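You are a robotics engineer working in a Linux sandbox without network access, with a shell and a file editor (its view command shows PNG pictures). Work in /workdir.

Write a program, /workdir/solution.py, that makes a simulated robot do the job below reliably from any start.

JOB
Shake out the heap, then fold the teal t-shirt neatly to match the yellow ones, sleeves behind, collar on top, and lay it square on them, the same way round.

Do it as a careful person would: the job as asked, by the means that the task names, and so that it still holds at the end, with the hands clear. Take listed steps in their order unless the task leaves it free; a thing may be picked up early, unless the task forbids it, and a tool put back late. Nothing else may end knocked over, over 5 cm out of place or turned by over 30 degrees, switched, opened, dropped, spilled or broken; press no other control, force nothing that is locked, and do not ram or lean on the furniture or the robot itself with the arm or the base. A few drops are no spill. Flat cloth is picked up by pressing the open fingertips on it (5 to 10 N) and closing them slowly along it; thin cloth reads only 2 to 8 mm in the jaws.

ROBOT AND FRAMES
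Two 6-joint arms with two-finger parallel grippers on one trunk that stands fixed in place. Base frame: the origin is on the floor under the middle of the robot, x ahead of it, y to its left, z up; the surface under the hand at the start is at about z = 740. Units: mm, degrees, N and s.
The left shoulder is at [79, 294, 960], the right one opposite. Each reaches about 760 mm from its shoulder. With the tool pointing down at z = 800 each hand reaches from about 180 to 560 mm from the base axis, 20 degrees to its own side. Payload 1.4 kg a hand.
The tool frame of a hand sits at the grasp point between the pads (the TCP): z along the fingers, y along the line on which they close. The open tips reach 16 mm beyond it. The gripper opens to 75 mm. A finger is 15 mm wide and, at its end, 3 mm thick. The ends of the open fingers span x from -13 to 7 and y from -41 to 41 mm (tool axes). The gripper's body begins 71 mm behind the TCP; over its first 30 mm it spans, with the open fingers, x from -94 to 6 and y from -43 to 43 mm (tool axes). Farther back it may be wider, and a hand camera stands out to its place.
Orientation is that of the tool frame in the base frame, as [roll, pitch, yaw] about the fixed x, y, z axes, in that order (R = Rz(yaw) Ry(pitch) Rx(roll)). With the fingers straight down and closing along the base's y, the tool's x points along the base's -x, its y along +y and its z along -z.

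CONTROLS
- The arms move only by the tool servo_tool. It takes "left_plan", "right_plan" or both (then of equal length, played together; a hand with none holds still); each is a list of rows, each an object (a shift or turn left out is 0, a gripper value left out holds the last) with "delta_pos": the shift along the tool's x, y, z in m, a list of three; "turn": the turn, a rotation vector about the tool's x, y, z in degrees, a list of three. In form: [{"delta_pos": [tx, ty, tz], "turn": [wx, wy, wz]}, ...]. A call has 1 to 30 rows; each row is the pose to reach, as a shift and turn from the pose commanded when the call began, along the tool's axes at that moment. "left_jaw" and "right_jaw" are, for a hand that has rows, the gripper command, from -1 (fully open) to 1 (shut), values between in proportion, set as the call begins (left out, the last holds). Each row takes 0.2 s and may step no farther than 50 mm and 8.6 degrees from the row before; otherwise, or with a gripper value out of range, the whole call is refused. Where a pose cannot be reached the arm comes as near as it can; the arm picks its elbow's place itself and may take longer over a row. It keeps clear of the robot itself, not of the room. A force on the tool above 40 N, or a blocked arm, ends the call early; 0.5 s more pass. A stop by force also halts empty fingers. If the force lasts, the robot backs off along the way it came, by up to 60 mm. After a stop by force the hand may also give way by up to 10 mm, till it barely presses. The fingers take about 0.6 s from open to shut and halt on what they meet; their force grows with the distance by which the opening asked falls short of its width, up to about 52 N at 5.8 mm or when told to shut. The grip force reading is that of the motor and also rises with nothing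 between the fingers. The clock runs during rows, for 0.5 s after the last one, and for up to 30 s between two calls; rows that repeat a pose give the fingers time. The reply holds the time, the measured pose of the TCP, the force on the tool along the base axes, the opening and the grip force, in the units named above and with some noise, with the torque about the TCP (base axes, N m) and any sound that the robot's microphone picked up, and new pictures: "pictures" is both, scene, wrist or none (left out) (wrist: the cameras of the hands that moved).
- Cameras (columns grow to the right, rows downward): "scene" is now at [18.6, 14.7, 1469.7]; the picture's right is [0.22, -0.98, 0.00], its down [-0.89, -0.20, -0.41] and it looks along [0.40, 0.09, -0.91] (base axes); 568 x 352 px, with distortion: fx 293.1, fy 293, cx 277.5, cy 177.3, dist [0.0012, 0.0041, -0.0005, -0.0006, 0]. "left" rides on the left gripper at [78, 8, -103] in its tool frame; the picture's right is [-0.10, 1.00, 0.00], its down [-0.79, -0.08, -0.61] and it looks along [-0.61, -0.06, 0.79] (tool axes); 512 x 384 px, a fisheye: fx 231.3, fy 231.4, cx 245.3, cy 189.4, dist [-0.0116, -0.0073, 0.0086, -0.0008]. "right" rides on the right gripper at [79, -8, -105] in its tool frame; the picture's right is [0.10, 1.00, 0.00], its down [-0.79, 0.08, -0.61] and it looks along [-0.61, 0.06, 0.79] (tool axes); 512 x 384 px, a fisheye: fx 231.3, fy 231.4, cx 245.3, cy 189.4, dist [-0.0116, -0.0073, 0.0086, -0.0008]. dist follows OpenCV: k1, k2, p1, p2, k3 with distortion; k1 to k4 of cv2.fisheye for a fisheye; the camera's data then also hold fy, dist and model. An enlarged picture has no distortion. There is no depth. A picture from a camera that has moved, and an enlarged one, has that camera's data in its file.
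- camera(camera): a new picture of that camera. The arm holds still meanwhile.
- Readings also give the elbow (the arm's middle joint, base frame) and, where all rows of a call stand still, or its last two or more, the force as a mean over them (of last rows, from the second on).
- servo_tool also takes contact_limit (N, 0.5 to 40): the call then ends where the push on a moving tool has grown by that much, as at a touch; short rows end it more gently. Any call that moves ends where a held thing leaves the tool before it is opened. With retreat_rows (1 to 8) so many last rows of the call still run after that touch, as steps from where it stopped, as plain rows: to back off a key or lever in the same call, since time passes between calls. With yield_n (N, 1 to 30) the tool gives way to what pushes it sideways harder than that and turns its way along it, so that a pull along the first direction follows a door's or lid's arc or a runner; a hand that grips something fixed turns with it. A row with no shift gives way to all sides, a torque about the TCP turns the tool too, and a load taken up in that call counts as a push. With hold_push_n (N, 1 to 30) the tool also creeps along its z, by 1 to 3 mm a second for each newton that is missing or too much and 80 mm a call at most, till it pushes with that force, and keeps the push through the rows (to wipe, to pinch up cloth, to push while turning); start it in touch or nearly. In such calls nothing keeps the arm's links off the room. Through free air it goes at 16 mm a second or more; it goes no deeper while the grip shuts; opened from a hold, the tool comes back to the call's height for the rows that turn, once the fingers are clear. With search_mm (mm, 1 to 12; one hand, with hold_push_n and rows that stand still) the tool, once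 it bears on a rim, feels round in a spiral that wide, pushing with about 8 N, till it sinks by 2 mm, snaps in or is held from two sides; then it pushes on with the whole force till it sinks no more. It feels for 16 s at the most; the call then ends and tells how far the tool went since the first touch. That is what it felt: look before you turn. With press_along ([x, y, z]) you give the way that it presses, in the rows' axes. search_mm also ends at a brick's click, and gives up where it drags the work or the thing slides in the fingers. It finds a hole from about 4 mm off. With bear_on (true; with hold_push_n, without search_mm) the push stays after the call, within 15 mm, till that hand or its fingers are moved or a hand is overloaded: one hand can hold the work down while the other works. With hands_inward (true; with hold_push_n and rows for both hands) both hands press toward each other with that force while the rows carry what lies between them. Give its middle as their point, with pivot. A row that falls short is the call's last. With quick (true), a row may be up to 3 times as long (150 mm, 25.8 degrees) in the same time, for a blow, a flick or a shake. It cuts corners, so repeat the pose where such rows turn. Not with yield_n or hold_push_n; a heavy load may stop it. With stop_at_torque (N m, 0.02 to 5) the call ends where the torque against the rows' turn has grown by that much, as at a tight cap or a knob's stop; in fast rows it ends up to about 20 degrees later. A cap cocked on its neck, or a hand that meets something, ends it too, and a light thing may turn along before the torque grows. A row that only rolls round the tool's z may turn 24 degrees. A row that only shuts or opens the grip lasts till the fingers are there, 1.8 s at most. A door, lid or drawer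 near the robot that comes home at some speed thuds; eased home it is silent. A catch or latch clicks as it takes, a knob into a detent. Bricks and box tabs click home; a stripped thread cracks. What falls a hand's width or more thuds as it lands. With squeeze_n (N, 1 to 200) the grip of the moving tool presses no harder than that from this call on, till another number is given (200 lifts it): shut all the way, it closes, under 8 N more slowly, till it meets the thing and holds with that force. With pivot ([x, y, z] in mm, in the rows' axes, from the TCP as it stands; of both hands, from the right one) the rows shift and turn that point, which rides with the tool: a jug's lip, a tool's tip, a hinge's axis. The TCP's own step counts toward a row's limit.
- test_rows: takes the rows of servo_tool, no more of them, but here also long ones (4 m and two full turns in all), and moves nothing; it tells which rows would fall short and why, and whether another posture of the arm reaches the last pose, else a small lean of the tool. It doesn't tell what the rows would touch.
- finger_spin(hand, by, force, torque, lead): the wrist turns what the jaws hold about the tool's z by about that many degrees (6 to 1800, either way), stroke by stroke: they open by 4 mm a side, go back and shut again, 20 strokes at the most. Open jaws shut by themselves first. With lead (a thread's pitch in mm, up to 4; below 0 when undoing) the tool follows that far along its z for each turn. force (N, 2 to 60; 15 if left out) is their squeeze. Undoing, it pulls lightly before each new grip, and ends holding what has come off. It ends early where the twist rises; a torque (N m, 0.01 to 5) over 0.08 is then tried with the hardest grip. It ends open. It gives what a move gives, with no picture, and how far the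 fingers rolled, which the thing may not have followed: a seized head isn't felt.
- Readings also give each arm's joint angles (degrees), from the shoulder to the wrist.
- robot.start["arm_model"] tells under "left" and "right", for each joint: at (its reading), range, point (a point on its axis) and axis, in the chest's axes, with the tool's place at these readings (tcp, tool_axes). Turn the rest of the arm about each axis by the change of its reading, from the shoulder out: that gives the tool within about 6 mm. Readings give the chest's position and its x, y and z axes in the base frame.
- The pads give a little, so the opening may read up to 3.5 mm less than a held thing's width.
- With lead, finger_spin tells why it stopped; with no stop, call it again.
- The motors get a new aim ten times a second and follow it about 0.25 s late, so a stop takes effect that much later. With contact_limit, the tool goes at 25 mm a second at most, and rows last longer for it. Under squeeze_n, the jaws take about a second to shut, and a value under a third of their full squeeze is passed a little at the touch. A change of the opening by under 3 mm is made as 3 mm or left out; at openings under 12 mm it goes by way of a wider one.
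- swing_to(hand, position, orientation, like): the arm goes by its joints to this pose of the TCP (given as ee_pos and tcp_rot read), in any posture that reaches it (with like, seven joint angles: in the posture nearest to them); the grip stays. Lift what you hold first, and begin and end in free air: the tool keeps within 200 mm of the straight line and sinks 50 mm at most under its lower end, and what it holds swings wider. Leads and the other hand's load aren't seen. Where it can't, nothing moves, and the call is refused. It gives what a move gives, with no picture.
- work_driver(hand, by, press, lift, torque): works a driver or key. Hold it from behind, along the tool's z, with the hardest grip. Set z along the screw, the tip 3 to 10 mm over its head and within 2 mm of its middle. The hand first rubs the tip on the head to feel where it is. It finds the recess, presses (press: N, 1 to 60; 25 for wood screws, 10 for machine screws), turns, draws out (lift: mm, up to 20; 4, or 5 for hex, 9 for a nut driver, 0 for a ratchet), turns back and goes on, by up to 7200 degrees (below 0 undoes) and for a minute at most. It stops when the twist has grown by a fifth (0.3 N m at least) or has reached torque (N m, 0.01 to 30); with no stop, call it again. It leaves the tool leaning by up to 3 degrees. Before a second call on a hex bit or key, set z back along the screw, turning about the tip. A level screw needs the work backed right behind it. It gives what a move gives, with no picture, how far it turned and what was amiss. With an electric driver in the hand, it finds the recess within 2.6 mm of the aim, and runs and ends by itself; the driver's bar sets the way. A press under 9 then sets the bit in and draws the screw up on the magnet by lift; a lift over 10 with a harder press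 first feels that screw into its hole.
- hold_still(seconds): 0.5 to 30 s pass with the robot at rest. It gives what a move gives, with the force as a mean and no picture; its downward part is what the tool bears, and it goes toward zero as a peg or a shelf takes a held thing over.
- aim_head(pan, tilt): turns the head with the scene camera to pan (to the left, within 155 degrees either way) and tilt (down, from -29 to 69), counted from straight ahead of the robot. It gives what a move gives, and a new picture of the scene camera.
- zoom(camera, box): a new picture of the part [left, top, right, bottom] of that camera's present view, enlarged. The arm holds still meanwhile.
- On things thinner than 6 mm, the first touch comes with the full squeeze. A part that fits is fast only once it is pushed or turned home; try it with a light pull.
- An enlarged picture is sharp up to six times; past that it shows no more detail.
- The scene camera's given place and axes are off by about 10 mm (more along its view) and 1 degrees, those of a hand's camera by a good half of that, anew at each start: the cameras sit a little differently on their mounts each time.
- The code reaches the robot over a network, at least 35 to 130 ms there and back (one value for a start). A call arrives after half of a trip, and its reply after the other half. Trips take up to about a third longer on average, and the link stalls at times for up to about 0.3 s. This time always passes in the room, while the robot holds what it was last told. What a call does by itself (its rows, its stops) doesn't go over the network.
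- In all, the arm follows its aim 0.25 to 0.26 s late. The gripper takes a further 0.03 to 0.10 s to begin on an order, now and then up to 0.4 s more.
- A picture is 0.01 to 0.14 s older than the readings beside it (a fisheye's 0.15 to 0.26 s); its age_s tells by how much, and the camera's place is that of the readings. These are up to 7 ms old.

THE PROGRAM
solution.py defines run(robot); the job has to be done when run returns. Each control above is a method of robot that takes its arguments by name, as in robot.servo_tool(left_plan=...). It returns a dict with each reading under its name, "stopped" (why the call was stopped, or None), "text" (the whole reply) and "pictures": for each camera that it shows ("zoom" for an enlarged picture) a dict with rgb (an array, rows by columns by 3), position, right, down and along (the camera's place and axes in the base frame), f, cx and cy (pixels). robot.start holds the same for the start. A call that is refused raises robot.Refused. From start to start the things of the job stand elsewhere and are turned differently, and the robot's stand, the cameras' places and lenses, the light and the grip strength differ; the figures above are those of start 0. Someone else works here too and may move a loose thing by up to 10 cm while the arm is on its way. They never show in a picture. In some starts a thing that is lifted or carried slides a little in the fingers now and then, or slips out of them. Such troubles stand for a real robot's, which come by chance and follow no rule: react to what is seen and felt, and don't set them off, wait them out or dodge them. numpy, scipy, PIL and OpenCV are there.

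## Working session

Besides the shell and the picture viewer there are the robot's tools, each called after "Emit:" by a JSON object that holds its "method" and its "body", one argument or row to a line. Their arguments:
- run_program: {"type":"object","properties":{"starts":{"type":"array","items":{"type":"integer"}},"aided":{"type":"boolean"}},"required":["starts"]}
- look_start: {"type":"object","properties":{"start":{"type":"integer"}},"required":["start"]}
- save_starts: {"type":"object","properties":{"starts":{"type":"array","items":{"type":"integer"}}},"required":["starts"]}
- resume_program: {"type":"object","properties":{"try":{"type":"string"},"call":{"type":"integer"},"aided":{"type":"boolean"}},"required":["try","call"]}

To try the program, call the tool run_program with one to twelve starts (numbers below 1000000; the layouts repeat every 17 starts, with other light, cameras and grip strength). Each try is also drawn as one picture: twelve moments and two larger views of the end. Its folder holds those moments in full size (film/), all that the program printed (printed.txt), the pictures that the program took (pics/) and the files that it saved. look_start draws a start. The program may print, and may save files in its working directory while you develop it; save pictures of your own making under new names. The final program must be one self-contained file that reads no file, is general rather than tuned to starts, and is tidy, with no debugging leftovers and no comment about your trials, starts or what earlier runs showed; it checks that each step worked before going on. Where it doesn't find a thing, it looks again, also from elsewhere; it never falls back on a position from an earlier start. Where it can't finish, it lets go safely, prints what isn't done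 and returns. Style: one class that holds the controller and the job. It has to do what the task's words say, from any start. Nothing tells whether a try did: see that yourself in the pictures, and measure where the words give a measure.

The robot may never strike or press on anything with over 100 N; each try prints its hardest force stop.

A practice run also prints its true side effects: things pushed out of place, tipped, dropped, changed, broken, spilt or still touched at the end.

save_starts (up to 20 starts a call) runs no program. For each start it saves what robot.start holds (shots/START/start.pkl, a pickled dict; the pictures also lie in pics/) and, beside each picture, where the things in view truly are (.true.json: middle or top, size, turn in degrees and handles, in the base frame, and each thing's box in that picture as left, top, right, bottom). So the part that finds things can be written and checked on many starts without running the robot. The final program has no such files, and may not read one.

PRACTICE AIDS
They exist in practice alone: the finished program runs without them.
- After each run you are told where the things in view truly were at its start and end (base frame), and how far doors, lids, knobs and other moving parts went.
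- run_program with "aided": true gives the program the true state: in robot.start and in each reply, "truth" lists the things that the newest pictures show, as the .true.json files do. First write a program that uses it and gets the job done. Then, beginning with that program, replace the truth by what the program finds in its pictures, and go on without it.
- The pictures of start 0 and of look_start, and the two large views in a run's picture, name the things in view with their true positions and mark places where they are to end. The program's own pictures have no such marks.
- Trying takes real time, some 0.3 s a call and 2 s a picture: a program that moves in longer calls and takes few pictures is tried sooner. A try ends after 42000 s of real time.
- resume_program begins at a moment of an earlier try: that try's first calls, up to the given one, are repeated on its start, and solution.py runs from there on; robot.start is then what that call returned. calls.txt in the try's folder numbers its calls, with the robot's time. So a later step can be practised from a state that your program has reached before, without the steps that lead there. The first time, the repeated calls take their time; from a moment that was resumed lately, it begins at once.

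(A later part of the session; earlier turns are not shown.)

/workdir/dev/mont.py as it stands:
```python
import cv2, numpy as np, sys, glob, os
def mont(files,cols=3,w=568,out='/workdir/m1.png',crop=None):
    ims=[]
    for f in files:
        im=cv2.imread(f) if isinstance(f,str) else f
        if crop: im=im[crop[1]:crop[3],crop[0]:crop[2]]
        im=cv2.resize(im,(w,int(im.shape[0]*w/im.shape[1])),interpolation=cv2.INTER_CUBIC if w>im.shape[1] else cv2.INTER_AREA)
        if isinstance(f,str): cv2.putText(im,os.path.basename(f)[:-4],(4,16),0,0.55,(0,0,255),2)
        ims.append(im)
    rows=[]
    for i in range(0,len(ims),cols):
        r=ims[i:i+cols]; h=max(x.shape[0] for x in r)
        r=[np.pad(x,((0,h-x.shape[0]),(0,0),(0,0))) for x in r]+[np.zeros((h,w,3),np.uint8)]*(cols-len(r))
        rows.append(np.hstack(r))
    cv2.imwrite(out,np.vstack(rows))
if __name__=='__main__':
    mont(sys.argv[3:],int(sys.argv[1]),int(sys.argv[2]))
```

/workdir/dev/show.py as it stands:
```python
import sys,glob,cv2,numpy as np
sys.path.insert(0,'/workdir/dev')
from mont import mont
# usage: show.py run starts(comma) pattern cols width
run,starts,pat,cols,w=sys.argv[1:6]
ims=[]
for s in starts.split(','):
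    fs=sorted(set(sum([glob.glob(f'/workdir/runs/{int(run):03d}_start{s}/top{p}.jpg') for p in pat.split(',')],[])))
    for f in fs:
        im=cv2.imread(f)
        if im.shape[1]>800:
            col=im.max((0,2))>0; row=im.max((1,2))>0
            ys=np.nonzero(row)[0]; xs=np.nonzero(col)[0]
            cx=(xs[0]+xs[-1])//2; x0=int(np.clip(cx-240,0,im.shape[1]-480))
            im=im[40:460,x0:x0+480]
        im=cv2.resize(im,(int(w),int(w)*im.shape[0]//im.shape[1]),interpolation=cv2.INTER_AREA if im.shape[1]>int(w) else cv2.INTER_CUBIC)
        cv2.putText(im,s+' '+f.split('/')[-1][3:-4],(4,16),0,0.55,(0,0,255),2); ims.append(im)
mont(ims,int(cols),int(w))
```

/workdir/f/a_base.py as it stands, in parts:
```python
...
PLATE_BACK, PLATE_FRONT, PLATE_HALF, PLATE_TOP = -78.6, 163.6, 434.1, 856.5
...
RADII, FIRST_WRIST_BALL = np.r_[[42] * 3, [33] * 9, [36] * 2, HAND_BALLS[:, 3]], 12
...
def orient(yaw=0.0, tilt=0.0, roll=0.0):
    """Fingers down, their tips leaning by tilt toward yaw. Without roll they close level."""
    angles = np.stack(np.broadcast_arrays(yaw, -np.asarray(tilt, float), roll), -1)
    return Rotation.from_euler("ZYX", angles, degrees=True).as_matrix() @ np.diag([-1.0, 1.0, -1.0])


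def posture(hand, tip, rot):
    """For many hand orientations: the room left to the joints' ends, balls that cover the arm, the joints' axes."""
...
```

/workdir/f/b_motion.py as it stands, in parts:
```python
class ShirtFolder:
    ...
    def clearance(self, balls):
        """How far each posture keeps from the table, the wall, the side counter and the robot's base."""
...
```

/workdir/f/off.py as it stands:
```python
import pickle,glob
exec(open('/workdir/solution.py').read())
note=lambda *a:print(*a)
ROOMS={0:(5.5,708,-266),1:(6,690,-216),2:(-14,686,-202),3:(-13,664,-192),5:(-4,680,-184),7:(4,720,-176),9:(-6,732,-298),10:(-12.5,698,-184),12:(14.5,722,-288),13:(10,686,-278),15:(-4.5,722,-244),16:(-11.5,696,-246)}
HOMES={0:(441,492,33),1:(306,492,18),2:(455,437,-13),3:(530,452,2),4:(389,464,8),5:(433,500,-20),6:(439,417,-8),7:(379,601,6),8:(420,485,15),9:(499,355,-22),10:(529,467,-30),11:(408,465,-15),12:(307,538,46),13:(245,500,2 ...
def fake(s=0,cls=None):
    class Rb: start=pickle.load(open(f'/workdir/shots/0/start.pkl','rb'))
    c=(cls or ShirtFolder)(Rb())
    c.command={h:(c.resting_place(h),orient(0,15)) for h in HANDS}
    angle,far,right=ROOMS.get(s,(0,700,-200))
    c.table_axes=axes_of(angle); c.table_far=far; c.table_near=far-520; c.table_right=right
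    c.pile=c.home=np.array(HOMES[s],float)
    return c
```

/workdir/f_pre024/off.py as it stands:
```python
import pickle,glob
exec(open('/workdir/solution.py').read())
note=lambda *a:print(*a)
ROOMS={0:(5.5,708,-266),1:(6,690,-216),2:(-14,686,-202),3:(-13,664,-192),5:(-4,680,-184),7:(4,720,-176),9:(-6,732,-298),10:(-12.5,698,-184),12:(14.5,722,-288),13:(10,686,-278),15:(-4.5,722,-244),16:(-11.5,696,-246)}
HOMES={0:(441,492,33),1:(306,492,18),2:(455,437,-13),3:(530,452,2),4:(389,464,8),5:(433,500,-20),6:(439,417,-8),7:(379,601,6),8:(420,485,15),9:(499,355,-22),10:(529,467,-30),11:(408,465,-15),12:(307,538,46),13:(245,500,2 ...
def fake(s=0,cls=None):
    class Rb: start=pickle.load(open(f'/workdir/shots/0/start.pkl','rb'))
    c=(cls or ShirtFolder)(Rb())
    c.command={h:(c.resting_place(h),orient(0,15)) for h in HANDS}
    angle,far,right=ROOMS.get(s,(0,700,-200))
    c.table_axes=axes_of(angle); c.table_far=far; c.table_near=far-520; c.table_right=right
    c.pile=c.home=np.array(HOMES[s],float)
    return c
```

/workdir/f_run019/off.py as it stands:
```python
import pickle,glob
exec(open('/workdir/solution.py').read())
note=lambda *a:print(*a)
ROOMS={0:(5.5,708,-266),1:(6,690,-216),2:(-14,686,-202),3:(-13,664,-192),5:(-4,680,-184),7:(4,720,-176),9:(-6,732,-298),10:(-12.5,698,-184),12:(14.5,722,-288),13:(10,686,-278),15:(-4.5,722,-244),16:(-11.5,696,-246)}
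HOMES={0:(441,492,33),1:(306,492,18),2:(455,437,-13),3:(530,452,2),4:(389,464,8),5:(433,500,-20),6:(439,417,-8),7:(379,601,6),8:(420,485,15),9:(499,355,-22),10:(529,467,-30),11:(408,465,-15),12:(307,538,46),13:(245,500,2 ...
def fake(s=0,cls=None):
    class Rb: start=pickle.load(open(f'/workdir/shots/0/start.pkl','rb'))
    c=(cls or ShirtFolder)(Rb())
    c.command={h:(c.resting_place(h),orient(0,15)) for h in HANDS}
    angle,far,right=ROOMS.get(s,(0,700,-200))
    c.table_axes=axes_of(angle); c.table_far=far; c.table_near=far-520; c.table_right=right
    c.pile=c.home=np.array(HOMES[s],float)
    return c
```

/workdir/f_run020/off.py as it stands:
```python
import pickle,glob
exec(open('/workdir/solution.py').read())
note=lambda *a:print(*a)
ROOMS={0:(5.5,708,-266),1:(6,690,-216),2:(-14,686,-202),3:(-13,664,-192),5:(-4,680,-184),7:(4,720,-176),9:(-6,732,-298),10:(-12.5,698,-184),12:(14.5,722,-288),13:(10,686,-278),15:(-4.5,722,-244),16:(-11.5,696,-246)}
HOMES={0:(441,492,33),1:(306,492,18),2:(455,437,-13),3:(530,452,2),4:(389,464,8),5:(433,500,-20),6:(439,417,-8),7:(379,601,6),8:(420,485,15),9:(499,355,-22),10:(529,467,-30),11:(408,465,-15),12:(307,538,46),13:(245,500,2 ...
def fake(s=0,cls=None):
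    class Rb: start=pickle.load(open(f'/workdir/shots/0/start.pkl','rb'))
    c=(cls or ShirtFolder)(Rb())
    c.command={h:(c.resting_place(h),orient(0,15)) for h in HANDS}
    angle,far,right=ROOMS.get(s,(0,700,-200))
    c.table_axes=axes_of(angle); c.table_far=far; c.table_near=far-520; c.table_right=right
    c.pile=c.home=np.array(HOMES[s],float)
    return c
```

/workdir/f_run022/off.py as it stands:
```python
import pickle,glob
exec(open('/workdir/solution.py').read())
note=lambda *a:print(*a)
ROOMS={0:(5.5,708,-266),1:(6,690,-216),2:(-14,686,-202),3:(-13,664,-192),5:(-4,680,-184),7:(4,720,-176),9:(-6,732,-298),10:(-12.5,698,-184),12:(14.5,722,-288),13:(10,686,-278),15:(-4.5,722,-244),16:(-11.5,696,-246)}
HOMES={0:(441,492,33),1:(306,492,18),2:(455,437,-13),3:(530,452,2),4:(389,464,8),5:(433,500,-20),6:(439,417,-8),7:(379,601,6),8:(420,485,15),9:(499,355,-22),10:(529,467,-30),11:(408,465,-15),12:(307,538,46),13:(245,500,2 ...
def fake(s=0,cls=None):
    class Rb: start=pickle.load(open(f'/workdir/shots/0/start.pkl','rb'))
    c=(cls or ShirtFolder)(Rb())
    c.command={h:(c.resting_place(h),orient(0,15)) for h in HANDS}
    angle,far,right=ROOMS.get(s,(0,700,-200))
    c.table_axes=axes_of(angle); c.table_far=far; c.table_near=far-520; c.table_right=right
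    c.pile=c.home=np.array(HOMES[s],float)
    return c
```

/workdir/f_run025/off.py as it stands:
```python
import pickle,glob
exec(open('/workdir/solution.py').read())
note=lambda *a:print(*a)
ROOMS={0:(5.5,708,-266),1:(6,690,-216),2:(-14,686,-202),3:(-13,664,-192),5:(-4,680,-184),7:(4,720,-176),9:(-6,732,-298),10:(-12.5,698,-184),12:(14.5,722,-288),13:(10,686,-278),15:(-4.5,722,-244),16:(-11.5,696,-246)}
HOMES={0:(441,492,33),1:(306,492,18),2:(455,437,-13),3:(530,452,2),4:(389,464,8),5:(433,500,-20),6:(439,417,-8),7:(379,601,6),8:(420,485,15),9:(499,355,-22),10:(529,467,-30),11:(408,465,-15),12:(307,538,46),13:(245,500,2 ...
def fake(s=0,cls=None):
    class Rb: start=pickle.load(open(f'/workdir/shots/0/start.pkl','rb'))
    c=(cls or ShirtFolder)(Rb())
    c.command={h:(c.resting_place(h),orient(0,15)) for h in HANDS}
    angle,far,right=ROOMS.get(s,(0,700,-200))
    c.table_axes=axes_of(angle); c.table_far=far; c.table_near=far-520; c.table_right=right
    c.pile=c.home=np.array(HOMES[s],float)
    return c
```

View /workdir/m1.png

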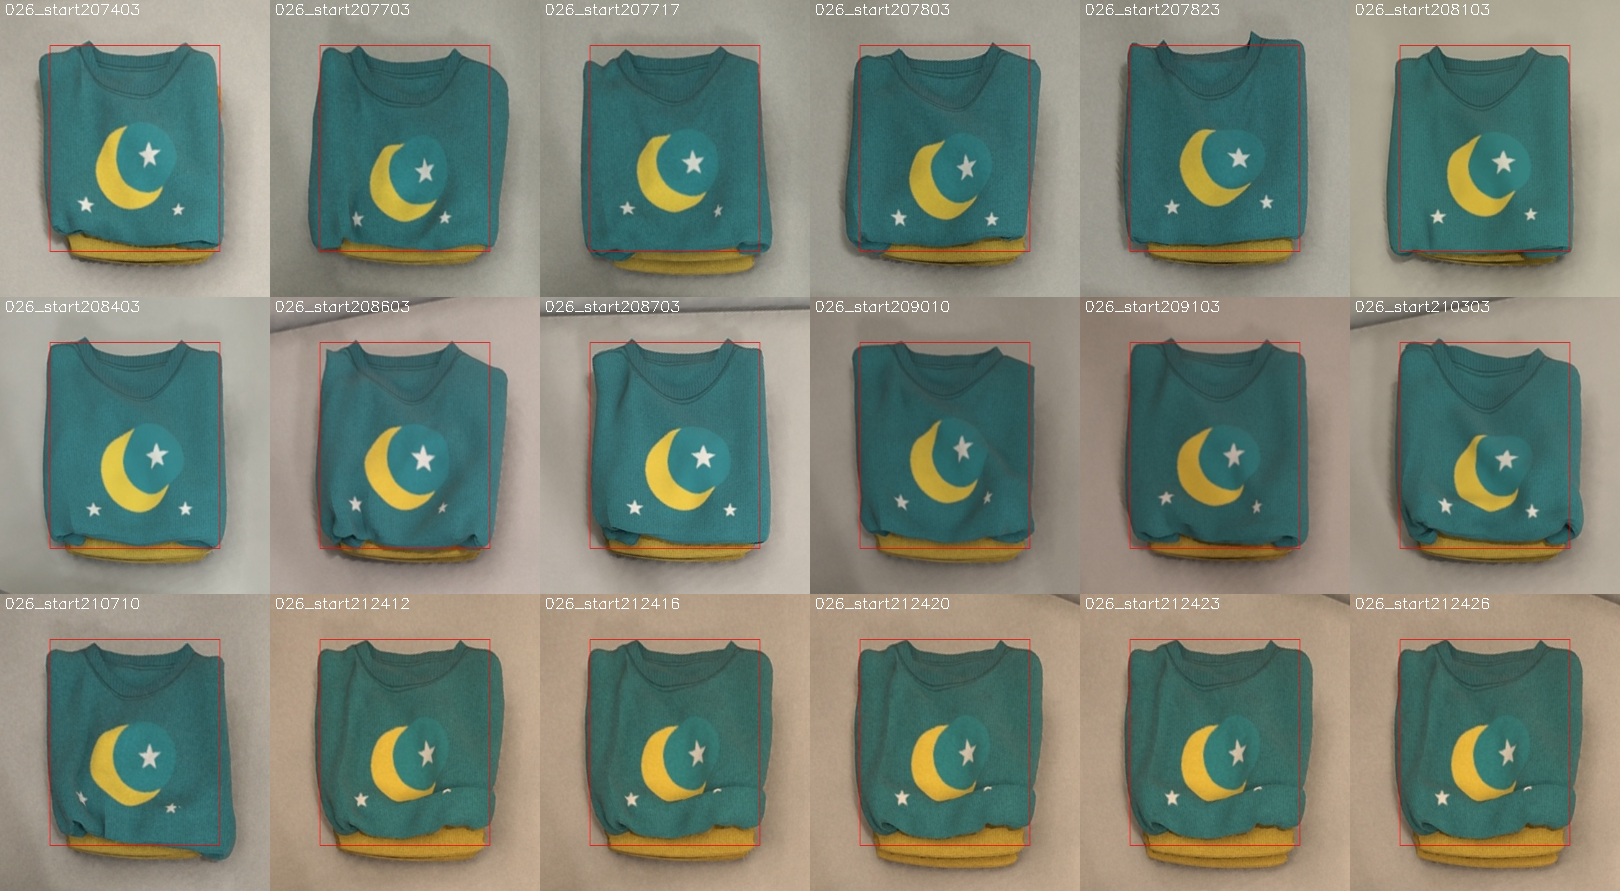

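```bash
cd /workdir; sed -n '/^LAID/,$p' runs/026_start2090/log.txt | cut -c1-260 | head -50; echo; sed -n '/^LAID/,$p' runs/026_start2124/log.txt | grep -v glide | cut -c1-260 | head -60
```

```text
LAID centre [-7  0 12] top 42.0 neck [109  -2   1] corners [98 47] [ 62 -27] [ 6 38] [ 23 -13] open 0.29
  plan 1451 l -163/-30/-20 -163/-35/-20 -153/-35/-10 -152/-35/-10 -151/-35/-10 -151/-35/-10 -151/-35/-10 -131/-25/-10 -111/-20/-10 -91/-25/-10
  plan 32 l 7/15/0 7/35/0 7/45/0 8/45/0 9/45/0 9/45/0 9/40/0 9/25/0 9/20/0 9/20/0
  plan 18 l -73/0/40 -83/0/40 -83/0/40 -82/0/40 -81/0/40 -81/0/40 -81/0/40 -81/0/20 -81/0/10 -71/0/10
  push [  0.   5. 108.   2.] cost 32 opening 75 7/45/0
   glide [303 220 752] miss [-3.  0. -2.] [0.  0.4 0.3] F [-5. -1.  2.]
SHORT None ["left hand out of reach, approached as far as the arm can: row 1 (row 1: the arm would meet the robot's body; short by 8.0 mm and 7.0 degrees)"]
   at t=344.0 real=4698 | l p=[311 221 754] d=[-22  -1  -3] F=[ 4  0 -3] w=74.9
   glide [315 220 755] miss [-16.  -3.   1.] [-2.1 13.4  0.6] F [ 4. -0. -3.]
   glide [341 224 756] miss [-23.  -3.   2.] [-1.9 13.5 -0.5] F [1. 0. 2.]
   glide [336 232 742] miss [-55.  -0. -12.] [-1.1 19.9 -2. ] F [-12.   2.  33.]
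SHORT stopped in row 10 (left hand): the force on the tool passed its limit at 51 N (the readings are from after the stop); the commanded pose is now the measured one []
   at t=350.6 real=4786 | l p=[322 232 741] d=[0 0 0] F=[-2  2  2] w=74.9
LETGO
  plan 1446 l -163/-30/-20 -163/-35/-20 -153/-35/-10 -152/-35/-10 -151/-35/-10 -151/-35/-10 -151/-35/-10 -131/-25/-10 -111/-20/-10 -91/-25/-10
  plan 32 l 7/15/0 7/35/0 7/45/0 8/45/0 9/45/0 9/45/0 9/40/0 9/25/0 9/20/0 9/20/0
  plan 17 l -73/0/40 -83/0/40 -83/0/40 -82/0/40 -81/0/40 -81/0/40 -81/0/40 -81/0/20 -81/0/10 -71/0/10
  push [  0.   5. 108.   2.] cost 32 opening 75 7/45/0
   glide [307 216 754] miss [ 1. -4.  0.] [ 0.4 -1.1 -0.3] F [-5.  0.  1.]
SHORT None ["left hand out of reach, approached as far as the arm can: row 1 (row 1: the arm would meet the robot's body; short by 8.0 mm and 6.0 degrees)"]
   at t=364.6 real=4846 | l p=[302 216 753] d=[-21  -8  -1] F=[ 3  0 -1] w=74.9
   glide [307 215 754] miss [-24.  -8.  -0.] [-1.9 18.4 -0.5] F [ 3.  0. -1.]
   glide [318 220 742] miss [-46.  -8. -12.] [-2.1 22.8 -1.3] F [-2.  0. 12.]
   glide [346 220 742] miss [-45. -13. -12.] [-2.5 22.4 -1.4] F [-6. -4. 21.]
   glide [341 216 741] miss [-76. -21. -13.] [-3.9 29.1 -2.9] F [-9. -7. 37.]
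SHORT stopped in row 14 (left hand): the force on the tool passed its limit at 48 N (the readings are from after the stop); the commanded pose is now the measured one []
   at t=375.8 real=4996 | l p=[334 215 741] d=[0 0 0] F=[-3  0  2] w=74.9
LETGO
  plan 1446 l -163/-30/-20 -163/-35/-20 -153/-35/-10 -152/-35/-10 -151/-35/-10 -151/-35/-10 -151/-35/-10 -131/-25/-10 -111/-20/-10 -91/-25/-10
  plan 32 l 7/15/0 7/35/0 7/45/0 8/45/0 9/45/0 9/45/0 9/40/0 9/25/0 9/20/0 9/20/0
  plan 17 l -73/0/40 -83/0/40 -83/0/40 -82/0/40 -81/0/40 -81/0/40 -81/0/40 -81/0/20 -81/0/10 -71/0/10
  push [  0.   5. 108.   2.] cost 32 opening 75 7/45/0
   glide [307 218 754] miss [ 2. -1.  0.] [ 0.3 -1.  -0.5] F [-6. -0.  2.]
SHORT None ["left hand out of reach, approached as far as the arm can: row 1 (row 1: the arm would meet the robot's body; short by 7.0 mm and 6.0 degrees)"]
   at t=389.8 real=5061 | l p=[303 218 753] d=[-20  -6  -1] F=[ 4 -1 -2] w=74.9
   glide [307 217 753] miss [-24.  -5.  -1.] [-1.9 18.5 -0.6] F [ 4. -1. -2.]
   glide [317 222 743] miss [-47.  -6. -11.] [-2.2 23.1 -0.8] F [-1.  0. 10.]
   glide [353 227 742] miss [-38.  -5. -12.] [-2.1 21.4 -1.1] F [-3. -1. 18.]
   glide [350 224 741] miss [-67. -13. -13.] [-2.7 27.1 -2.4] F [-10.  -3.  34.]
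SHORT stopped in row 12 (left hand): the force on the tool passed its limit at 47 N (the readings are from after the stop); the commanded pose is now the measured one []
   at t=400.2 real=5158 | l p=[339 222 740] d=[0 0 0] F=[-3  0  2] w=74.9
LETGO

LAID centre [-2 -4 13] top 46.0 neck [108  -9   1] corners [93 39] [ 71 -45] [23 16] [ 8 -7] open 0.29
SEE 12 share 0.26 t=354 real=4803 [(0.29, 828.0, [[559, 293], [546, 208], [492, 263], [480, 239]])]
  plan 18 l -84/-10/0 -84/-10/0 -83/-15/0 -83/-10/0 -83/-5/0 -83/0/0 -73/0/0
  plan 171 l 86/5/0 86/15/0 87/15/0 87/10/0 77/10/0 77/10/0 77/10/0
  plan 17 l -4/25/40 -4/20/40 -3/15/40 -3/20/40 -3/15/20 -3/15/10 -3/15/10
  push [90.  0. 20.  1.] cost 18 opening 75 -83/-15/0
SEE 13 share 0.23 t=370 real=4877 [(0.29, 828.0, [[556, 304], [545, 219], [490, 272], [479, 247]])]
STACK [470.9 252.9   7.6] expected [470.2 263.9   6.9] home [566.4 277.2   8.7] [([470.0, 253.0], 8.0), ([481.0, 260.0], 5.0)]
HOME centre [-4 -4 13] top 46.0 neck [108 -10   1] corners [92 39] [ 70 -44] [22 16] [ 8 -7] open 0.29
  plan 1165 l -162/-30/-20 -162/-40/-20 -152/-35/-10 -151/-35/-10 -150/-35/-10 -150/-35/-10 -130/-20/-10 -110/-15/-10 -90/-20/-10
  plan 28 l 8/25/0 8/40/0 8/45/0 9/45/0 10/45/0 10/40/0 10/25/0 10/20/0 10/20/0
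  plan 9 l -82/0/40 -82/0/40 -82/0/40 -81/0/40 -80/0/40 -80/0/40 -80/0/20 -80/5/10 -70/5/10
  push [ 0.  6. 99.  2.] cost 28 opening 75 8/45/0
SHORT None ["left hand out of reach, approached as far as the arm can: row 3 (row 3: the arm would meet the robot's body; short by 16.0 mm and 1.0 degrees)"]
   at t=376.1 real=4887 | l p=[313 220 779] d=[0 0 0] F=[1 2 4] w=75.1
LETGO
SEE 14 share 0.23 t=382 real=4901 [(0.29, 828.0, [[556, 304], [545, 219], [490, 272], [479, 247]])]
STACK [470.8 252.8   7.5] expected [470.9 252.9   7.6] home [566.4 277.2   8.7] [([470.0, 253.0], 8.0), ([481.0, 260.0], 5.0)]
HOME centre [-4 -4 13] top 46.0 neck [108 -10   1] corners [92 39] [ 70 -44] [22 16] [ 8 -7] open 0.29
SEE 15 share 0.23 t=384 real=4906 [(0.29, 828.0, [[556, 304], [545, 219], [490, 272], [479, 247]])]
JUDGE ["the t-shirt is not the pile's size"] edges [[-98.0, 100.0], [-102.0, 95.0]] extremes [[-104.0, 113.0], [-106.0, 98.0]] pile [470.8 252.8   7.5]
LAID centre [-4 -4 13] top 46.0 neck [108 -10   1] corners [92 39] [ 70 -44] [22 16] [ 8 -7] open 0.29
SEE 16 share 0.26 t=386 real=4911 [(0.29, 828.0, [[556, 304], [545, 219], [490, 272], [479, 247]])]
  plan 1196 l -162/-30/-20 -162/-40/-20 -152/-35/-10 -151/-35/-10 -150/-35/-10 -150/-35/-10 -130/-20/-10 -110/-15/-10 -90/-20/-10
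  plan 20 l 8/25/0 8/40/0 8/45/0 9/45/0 10/45/0 10/40/0 10/25/0 10/20/0 10/20/0
  plan 18 l -82/0/40 -82/0/40 -82/0/40 -81/0/40 -80/0/40 -80/0/40 -80/0/20 -80/5/10 -70/5/10
  push [ 0.  6. 99.  2.] cost 20 opening 75 8/45/0
SHORT None ["left hand out of reach, approached as far as the arm can: row 1 (row 1: the arm would meet the robot's body; short by 14.0 mm and 1.0 degrees)"]
   at t=391.8 real=4922 | l p=[310 225 777] d=[-5  2 30] F=[2 1 3] w=75.1
SHORT None ["left hand out of reach, approached as far as the arm can: row 1 (row 1: the arm would meet the robot's body; short by 13.0 mm and 6.0 degrees)"]
   at t=394.0 real=4926 | l p=[305 233 784] d=[-25   2  42] F=[3 0 1] w=75.1
SEE 17 share 0.23 t=409 real=5012 [(0.29, 826.0, [[598, 311], [591, 226], [533, 277], [523, 252]])]
STACK [514.6 257.    9.4] expected [566.4 277.2   9.7] home [566.4 277.2   8.7] [([515.0, 258.0], 10.0), ([519.0, 262.0], 7.0)]
HOME centre [-4 -3 13] top 44.0 neck [107 -11   1] corners [91 38] [ 69 -45] [21 16] [ 7 -7] open 0.29
  plan 1099 l -161/-40/-20 -151/-35/-10 -151/-35/-10 -151/-35/-10 -151/-35/-10 -131/-20/-10 -111/-15/-10 -91/-20/-10
  plan 6 l 9/45/0 9/45/0 9/45/0 9/45/0 9/40/0 9/25/0 9/20/0 9/20/0
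  plan 17 l -81/0/40 -81/0/40 -81/0/40 -81/0/40 -81/0/40 -81/0/20 -81/5/10 -71/5/10
  push [ 0.  7. 55.  0.] cost 6 opening 75 9/45/0
SHORT stopped in row 6 (left hand): the force on the tool passed its limit at 63 N (the readings are from after the stop); the commanded pose is now the measured one []
   at t=416.0 real=5025 | l p=[332 234 746] d=[0 0 0] F=[-2  1  3] w=74.8
LETGO
SEE 18 share 0.23 t=422 real=5036 [(0.29, 826.0, [[598, 311], [591, 226], [533, 277], [523, 252]])]
STACK [514.8 257.1   9.4] expected [514.6 257.    9.4] home [566.4 277.2   8.7] [([515.0, 258.0], 10.0), ([519.0, 262.0], 7.0)]
HOME centre [-4 -3 13] top 44.0 neck [107 -11   1] corners [91 38] [ 69 -45] [21 16] [ 7 -7] open 0.29
SEE 19 share 0.23 t=424 real=5040 [(0.29, 826.0, [[598, 311], [591, 226], [533, 277], [523, 252]])]
JUDGE ["the t-shirt is not the pile's size"] edges [[-98.0, 99.0], [-102.0, 94.0]] extremes [[-104.0, 110.0], [-105.0, 99.0]] pile [514.8 257.1   9.4]
LAID centre [-4 -3 13] top 44.0 neck [107 -11   1] corners [91 38] [ 69 -45] [21 16] [ 7 -7] open 0.29
SEE 20 share 0.23 t=426 real=5045 [(0.29, 826.0, [[598, 311], [591, 226], [533, 277], [523, 252]])]
  plan 1109 l -161/-40/-20 -151/-35/-10 -151/-35/-10 -151/-35/-10 -151/-35/-10 -131/-25/-10 -111/-20/-10 -91/-25/-10
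  plan 6 l 9/45/0 9/45/0 9/45/0 9/45/0 9/40/0 9/25/0 9/20/0 9/20/0
  plan 17 l -81/0/40 -81/0/40 -81/0/40 -81/0/40 -81/0/40 -81/0/20 -81/5/10 -71/5/10
  push [ 0.  7. 55.  0.] cost 6 opening 75 9/45/0
SHORT stopped in row 5 (left hand): the force on the tool passed its limit at 57 N (the readings are from after the stop); the commanded pose is now the measured one []
   at t=433.0 real=5058 | l p=[335 231 746] d=[0 0 0] F=[-1  0  4] w=74.8
LETGO
SEE 21 share 0.23 t=439 real=5067 [(0.29, 826.0, [[598, 311], [591, 226], [533, 277], [523, 252]])]
STACK [514.8 257.2   9.4] expected [514.8 257.1   9.4] home [566.4 277.2   8.7] [([515.0, 258.0], 10.0), ([519.0, 262.0], 7.0)]
HOME centre [-4 -3 13] top 44.0 neck [107 -11   1] corners [91 38] [ 69 -45] [21 16] [ 7 -7] open 0.29
SEE 22 share 0.23 t=441 real=5072 [(0.29, 826.0, [[598, 311], [591, 226], [533, 277], [523, 252]])]
JUDGE ["the t-shirt is not the pile's size"] edges [[-98.0, 100.0], [-102.0, 94.0]] extremes [[-104.0, 110.0], [-105.0, 98.0]] pile [514.8 257.2   9.4]
```

```bash
cd /workdir; sed -n '/^LAID/,$p' runs/026_start2107/log.txt | cut -c1-230 | head -50; ls runs/026_start2090 runs/026_start2090/film; grep -h JUDGE runs/02[456]_*/log.txt | grep edges | sed -e 's/.*edges//' -e 's/pile.*//' | python3 -c "
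import sys,numpy as np,re
A=np.array([[float(x) for x in re.findall(r'-?[\d.]+',l)] for l in sys.stdin])
np.set_printoptions(precision=1,suppress=True)
print(len(A),A.mean(0),A.std(0)); w=A[:,3]-A[:,2]; l=A[:,1]-A[:,0]; print(np.sort(w),np.sort(l)); print(np.sort(A[:,7]-A[:,6]),np.sort(A[:,5]-A[:,4]))"
```

```text
LAID centre [-15  -5  11] top 44.0 neck [105  -4   1] corners [84 53] [ 41 -16] [-18  14] [ 16 -26] open 0.3
  plan 1416 l -164/-25/-20 -164/-35/-20 -153/-35/-10 -153/-35/-10 -152/-35/-10 -151/-35/-10 -151/-35/-10 -131/-25/-10 -111/-20/-10 -91/-25/-10
  plan 43 l 6/10/0 6/30/0 7/40/0 7/45/0 8/45/0 9/45/0 9/40/0 9/25/0 9/20/0 9/20/0
  plan 19 l -74/0/40 -84/0/40 -83/0/40 -83/0/40 -82/0/40 -81/0/40 -81/0/40 -81/0/20 -81/0/10 -71/0/10
  push [  0.   7. 110.   2.] cost 43 opening 75 7/40/0
   glide [302 215 753] miss [-0.  1. -1.] [-0. -0. -0.] F [-4.  0.  2.]
   glide [324 218 753] miss [-4.  1. -1.] [-0.1  1.1 -0.1] F [ 5.  0. -2.]
   glide [356 225 751] miss [-5.  2. -3.] [0.5 1.  0.1] F [ 0. -2.  3.]
   glide [384 231 752] miss [-4.  2. -2.] [ 0.5  0.8 -0.1] F [-4.  1.  4.]
   glide [415 234 754] miss [-0. -0.  0.] [ 0.2  0.4 -0.3] F [-6.  1.  4.]
   glide [445 237 756] miss [ 3. -3.  2.] [ 0.2 -0.6 -0.3] F [-6. -0.  5.]
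   glide [419 233 769] miss [ 7. -2.  3.] [-0.4 -1.3 -0.1] F [ 5. -0. -4.]
SEE 11 share 0.27 t=353 real=4719 [(0.3, 826.0, [[630, 324], [595, 251], [534, 275], [571, 239]])]
STACK [551.3 261.5   6.3] expected [562.2 276.8   8.6] home [562.2 276.8   7.6] [([552.0, 262.0], 6.0), ([552.0, 269.0], 5.0)]
HOME centre [-13  -4  11] top 44.0 neck [106  -3   1] corners [84 54] [ 42 -15] [-17  15] [ 16 -25] open 0.3
runs/026_start2090:
calls.txt
film
film.png
log.txt
pics
printed.txt
raw01_4.png
raw02_2.png
raw03_2.png
raw04_2.png
raw05_2.png
raw06_2.png
raw07_2.png
raw08_4.png
raw09_4.png
raw10_52.png
solution.py
top01_draw_out.jpg
top02_stretch_out.jpg
top03_open_out.jpg
top04_hang1.jpg
top05_change_hands.jpg
top06_open_out.jpg
top07_hang1.jpg
top08_halve.jpg
top09_lay_on_pile.jpg
top10_laid.jpg
top11_trouble.jpg
top12_trouble.jpg
top13_trouble.jpg

runs/026_start2090/film:
00_0s.png
01_16s.png
02_57s.png
03_91s.png
04_131s.png
05_175s.png
06_244s.png
07_266s.png
08_302s.png
09_336s.png
10_376s.png
11_405s.png
42 [-104.2  106.  -101.1   98.1 -112.5  117.1 -104.5  101.6] [5.8 5.1 4.4 5.7 6.7 5.7 5.6 5. ]
[181. 191. 191. 192. 193. 193. 193. 194. 194. 195. 195. 196. 196. 197.
 197. 197. 198. 198. 199. 199. 199. 200. 200. 200. 200. 201. 201. 201.
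 201. 202. 203. 203. 203. 204. 204. 205. 206. 206. 207. 208. 210. 215.] [191. 195. 197. 197. 198. 198. 199. 203. 206. 206. 206. 208. 208. 209.
 210. 210. 210. 211. 211. 211. 211. 211. 212. 212. 212. 213. 213. 213.
 214. 215. 215. 217. 217. 217. 218. 218. 218. 218. 218. 220. 221. 223.]
[195. 196. 196. 197. 198. 198. 200. 201. 201. 202. 202. 203. 203. 203.
 204. 204. 204. 204. 204. 204. 204. 204. 205. 205. 206. 206. 207. 208.
 208. 208. 210. 210. 210. 210. 211. 212. 213. 216. 216. 219. 223. 224.] [214. 214. 214. 215. 217. 219. 219. 221. 225. 227. 227. 228. 228. 228.
 228. 228. 229. 229. 229. 230. 231. 231. 231. 232. 232. 232. 232. 233.
 233. 233. 234. 234. 234. 235. 235. 236. 236. 236. 237. 240. 244. 253.]
```

```bash
cd /workdir; grep -n "" runs/026_start2124/calls.txt | sed -n '200,216p' | cut -c1-700; python3 dev/show.py 026 2124 'top*trouble*' 2 700
```

```text
200:200 417.0 s servo_tool
201:201 420.0 s servo_tool
202:202 420.8 s swing_to
203:203 421.9 s aim_head
204:204 421.9 s zoom
205:205 422.5 s zoom
206:206 423.6 s aim_head
207:207 423.7 s zoom
208:208 424.2 s zoom
209:209 425.5 s aim_head
210:210 425.6 s zoom
211:211 429.8 s servo_tool
212:212 431.5 s servo_tool
213:213 433.0 s servo_tool
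214:214 433.0 s camera
215:215 434.0 s servo_tool
216:216 436.9 s servo_toolTraceback (most recent call last):
  File "/workdir/dev/show.py", line 18, in <module>
    mont(ims,int(cols),int(w))
    ~~~~^^^^^^^^^^^^^^^^^^^^^^
  File "/workdir/dev/mont.py", line 15, in mont
    cv2.imwrite(out,np.vstack(rows))
                    ~~~~~~~~~^^^^^^
    return _nx.concatenate(arrs, 0, dtype=dtype, casting=casting)
           ~~~~~~~~~~~~~~~^^^^^^^^^^^^^^^^^^^^^^^^^^^^^^^^^^^^^^^
ValueError: need at least one array to concatenate
```

View /workdir/m1.png

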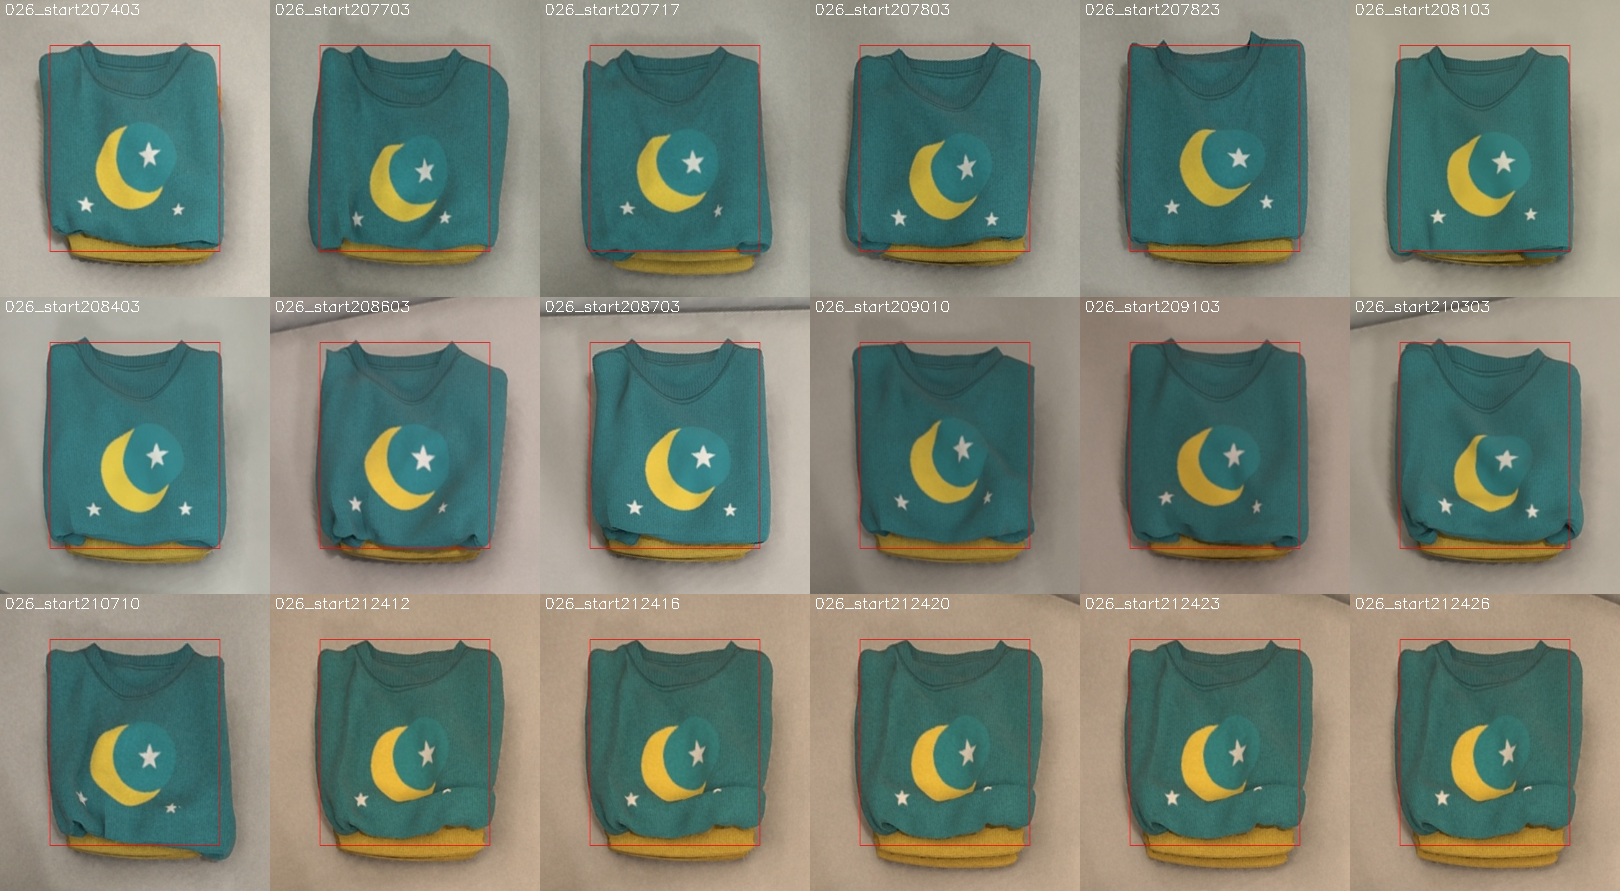

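```bash
cd /workdir; sed -n '/t=391.8/,/t=433.0/p' runs/026_start2124/log.txt | grep -E "glide|SHORT|at t=|push" | cut -c1-200; cat dev/show.py; cd f; cat > o23.py <<'EOF'
exec(open('off.py').read())
c=fake(16)
for tip,o in (((313,220,779),(8,40,0)),((310,225,777),(8,40,0)),((305,233,784),(8,35,0)),((311,221,754),(7,28,0)),((333,222,757),(7,35,0)),((324,218,753),(6,30,0)),((356,225,751),(7,40,0)),((358,232,794),(9,45,0)),((358,232,754),(9,45,0))):
    room,balls,_=posture('left',np.array(tip,float),orient(*o)[None])
    (x,y,z)=balls[0].T
    plate=np.hypot(np.maximum(x-PLATE_FRONT,0),np.maximum(z-PLATE_TOP,0))-RADII
    col=np.hypot(np.hypot(x - 60, np.abs(y) - 300), np.maximum(z - 980, 0)) - 68-RADII
    print(tip,o,room,c.clearance(balls),plate[9:14],col[9:14], balls[0,11:13])
EOF
python3 o23.py
```

```text
   at t=391.8 real=4922 | l p=[310 225 777] d=[-5  2 30] F=[2 1 3] w=75.1
   glide [312 223 777] miss [-6.  6. 23.] [0.6 2.2 1. ] F [2. 1. 3.]
SHORT None ["left hand out of reach, approached as far as the arm can: row 1 (row 1: the arm would meet the robot's body; short by 13.0 mm and 6.0 degrees)"]
   at t=394.0 real=4926 | l p=[305 233 784] d=[-25   2  42] F=[3 0 1] w=75.1
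   glide [307 231 784] miss [-36.  11.  30.] [ 0.2 15.3  1.6] F [ 3. -0.  1.]
   glide [337 240 776] miss [-45.  12.  22.] [ 0.1 16.2  1.9] F [1. 2. 3.]
   glide [365 242 766] miss [-49.   8.  12.] [ 0.8 16.8  0.1] F [-2. -2.  3.]
   glide [400 247 760] miss [-46.   6.   6.] [ 0.8 16.2  0. ] F [-1. -1.  4.]
   glide [384 246 783] miss [-32.  10.  17.] [-0.2 14.9  1.8] F [ 6. -0. -2.]
  push [ 0.  7. 55.  0.] cost 6 opening 75 9/45/0
SHORT stopped in row 6 (left hand): the force on the tool passed its limit at 63 N (the readings are from after the stop); the commanded pose is now the measured one []
   at t=416.0 real=5025 | l p=[332 234 746] d=[0 0 0] F=[-2  1  3] w=74.8
  push [ 0.  7. 55.  0.] cost 6 opening 75 9/45/0
   glide [336 230 746] miss [-27.  13.  -8.] [ 3.5  3.7 -1.3] F [-18.   6.  34.]
SHORT stopped in row 5 (left hand): the force on the tool passed its limit at 57 N (the readings are from after the stop); the commanded pose is now the measured one []
   at t=433.0 real=5058 | l p=[335 231 746] d=[0 0 0] F=[-1  0  4] w=74.8
import sys,glob,cv2,numpy as np
sys.path.insert(0,'/workdir/dev')
from mont import mont
# usage: show.py run starts(comma) pattern cols width
run,starts,pat,cols,w=sys.argv[1:6]
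ims=[]
for s in starts.split(','):
    fs=sorted(set(sum([glob.glob(f'/workdir/runs/{int(run):03d}_start{s}/top{p}.jpg') for p in pat.split(',')],[])))
    for f in fs:
        im=cv2.imread(f)
        if im.shape[1]>800:
            col=im.max((0,2))>0; row=im.max((1,2))>0
            ys=np.nonzero(row)[0]; xs=np.nonzero(col)[0]
            cx=(xs[0]+xs[-1])//2; x0=int(np.clip(cx-240,0,im.shape[1]-480))
            im=im[40:460,x0:x0+480]
        im=cv2.resize(im,(int(w),int(w)*im.shape[0]//im.shape[1]),interpolation=cv2.INTER_AREA if im.shape[1]>int(w) else cv2.INTER_CUBIC)
        cv2.putText(im,s+' '+f.split('/')[-1][3:-4],(4,16),0,0.55,(0,0,255),2); ims.append(im)
mont(ims,int(cols),int(w))
(313, 220, 779) (8, 40, 0) [9.2] [-9.8] [190.  153.7 119.5  73.5 127. ] [ 45.4  42.4  51.6  87.6 137.3] [[ 191.8  227.9 1006.4]
 [ 228.1  208.1  945. ]]
(310, 225, 777) (8, 40, 0) [7.9] [-12.8] [188.5 151.7 116.7  70.1 123.9] [ 41.4  37.4  45.9  82.6 132.2] [[ 188.2  232.5 1004.2]
 [ 225.1  213.1  943. ]]
(305, 233, 784) (8, 35, 0) [11.] [-13.9] [199.2 165.5 134.9  87.  140.5] [ 48.5  47.   57.3  86.9 138.6] [[ 200.1  238.4 1020.4]
 [ 234.7  223.1  956.8]]
(311, 221, 754) (7, 28, 0) [17.4] [-1.] [187.7 155.6 127.8  89.4 144.7] [ 73.3  76.   88.4 115.1 169.6] [[ 233.4  227.  1001.4]
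 [ 262.   215.   934.2]]
(333, 222, 757) (7, 35, 0) [15.5] [13.8] [181.6 147.7 117.8  87.2 143.6] [ 68.7  70.   81.5 116.3 167.6] [[227.3 228.4 993.2]
 [262.6 213.3 929.8]]
(324, 218, 753) (6, 30, 0) [18.3] [9.5] [185.4 153.6 126.3  93.  149. ] [ 76.9  80.1  92.8 122.4 175.9] [[237.9 225.1 997.4]
 [268.7 212.2 931.4]]
(356, 225, 751) (7, 40, 0) [15.3] [28.1] [170.4 135.4 104.4  87.2 143.9] [ 70.9  71.8  82.8 123.5 171.9] [[230.3 231.  976.7]
 [270.9 214.5 917. ]]
(358, 232, 794) (9, 45, 0) [13.3] [32.7] [191.3 157.5 127.3  99.1 156.4] [ 58.7  58.7  69.6 112.1 158.1] [[ 215.1  234.9 1008.3]
 [ 259.3  216.4  951.9]]
(358, 232, 754) (9, 45, 0) [11.6] [18.9] [162.9 125.   90.1  74.6 131. ] [ 60.5  58.6  67.2 112.1 157.9] [[215.1 234.9 968.3]
 [259.3 216.4 911.9]]
```

```bash
cd /workdir; python3 dev/show.py 026 2124 '*trouble*' 2 750; ls runs/026_start2124/film
```

```text
00_0s.png
01_23s.png
02_103s.png
03_158s.png
04_221s.png
05_280s.png
06_352s.png
07_382s.png
08_409s.png
09_426s.png
10_455s.png
11_473s.png
```

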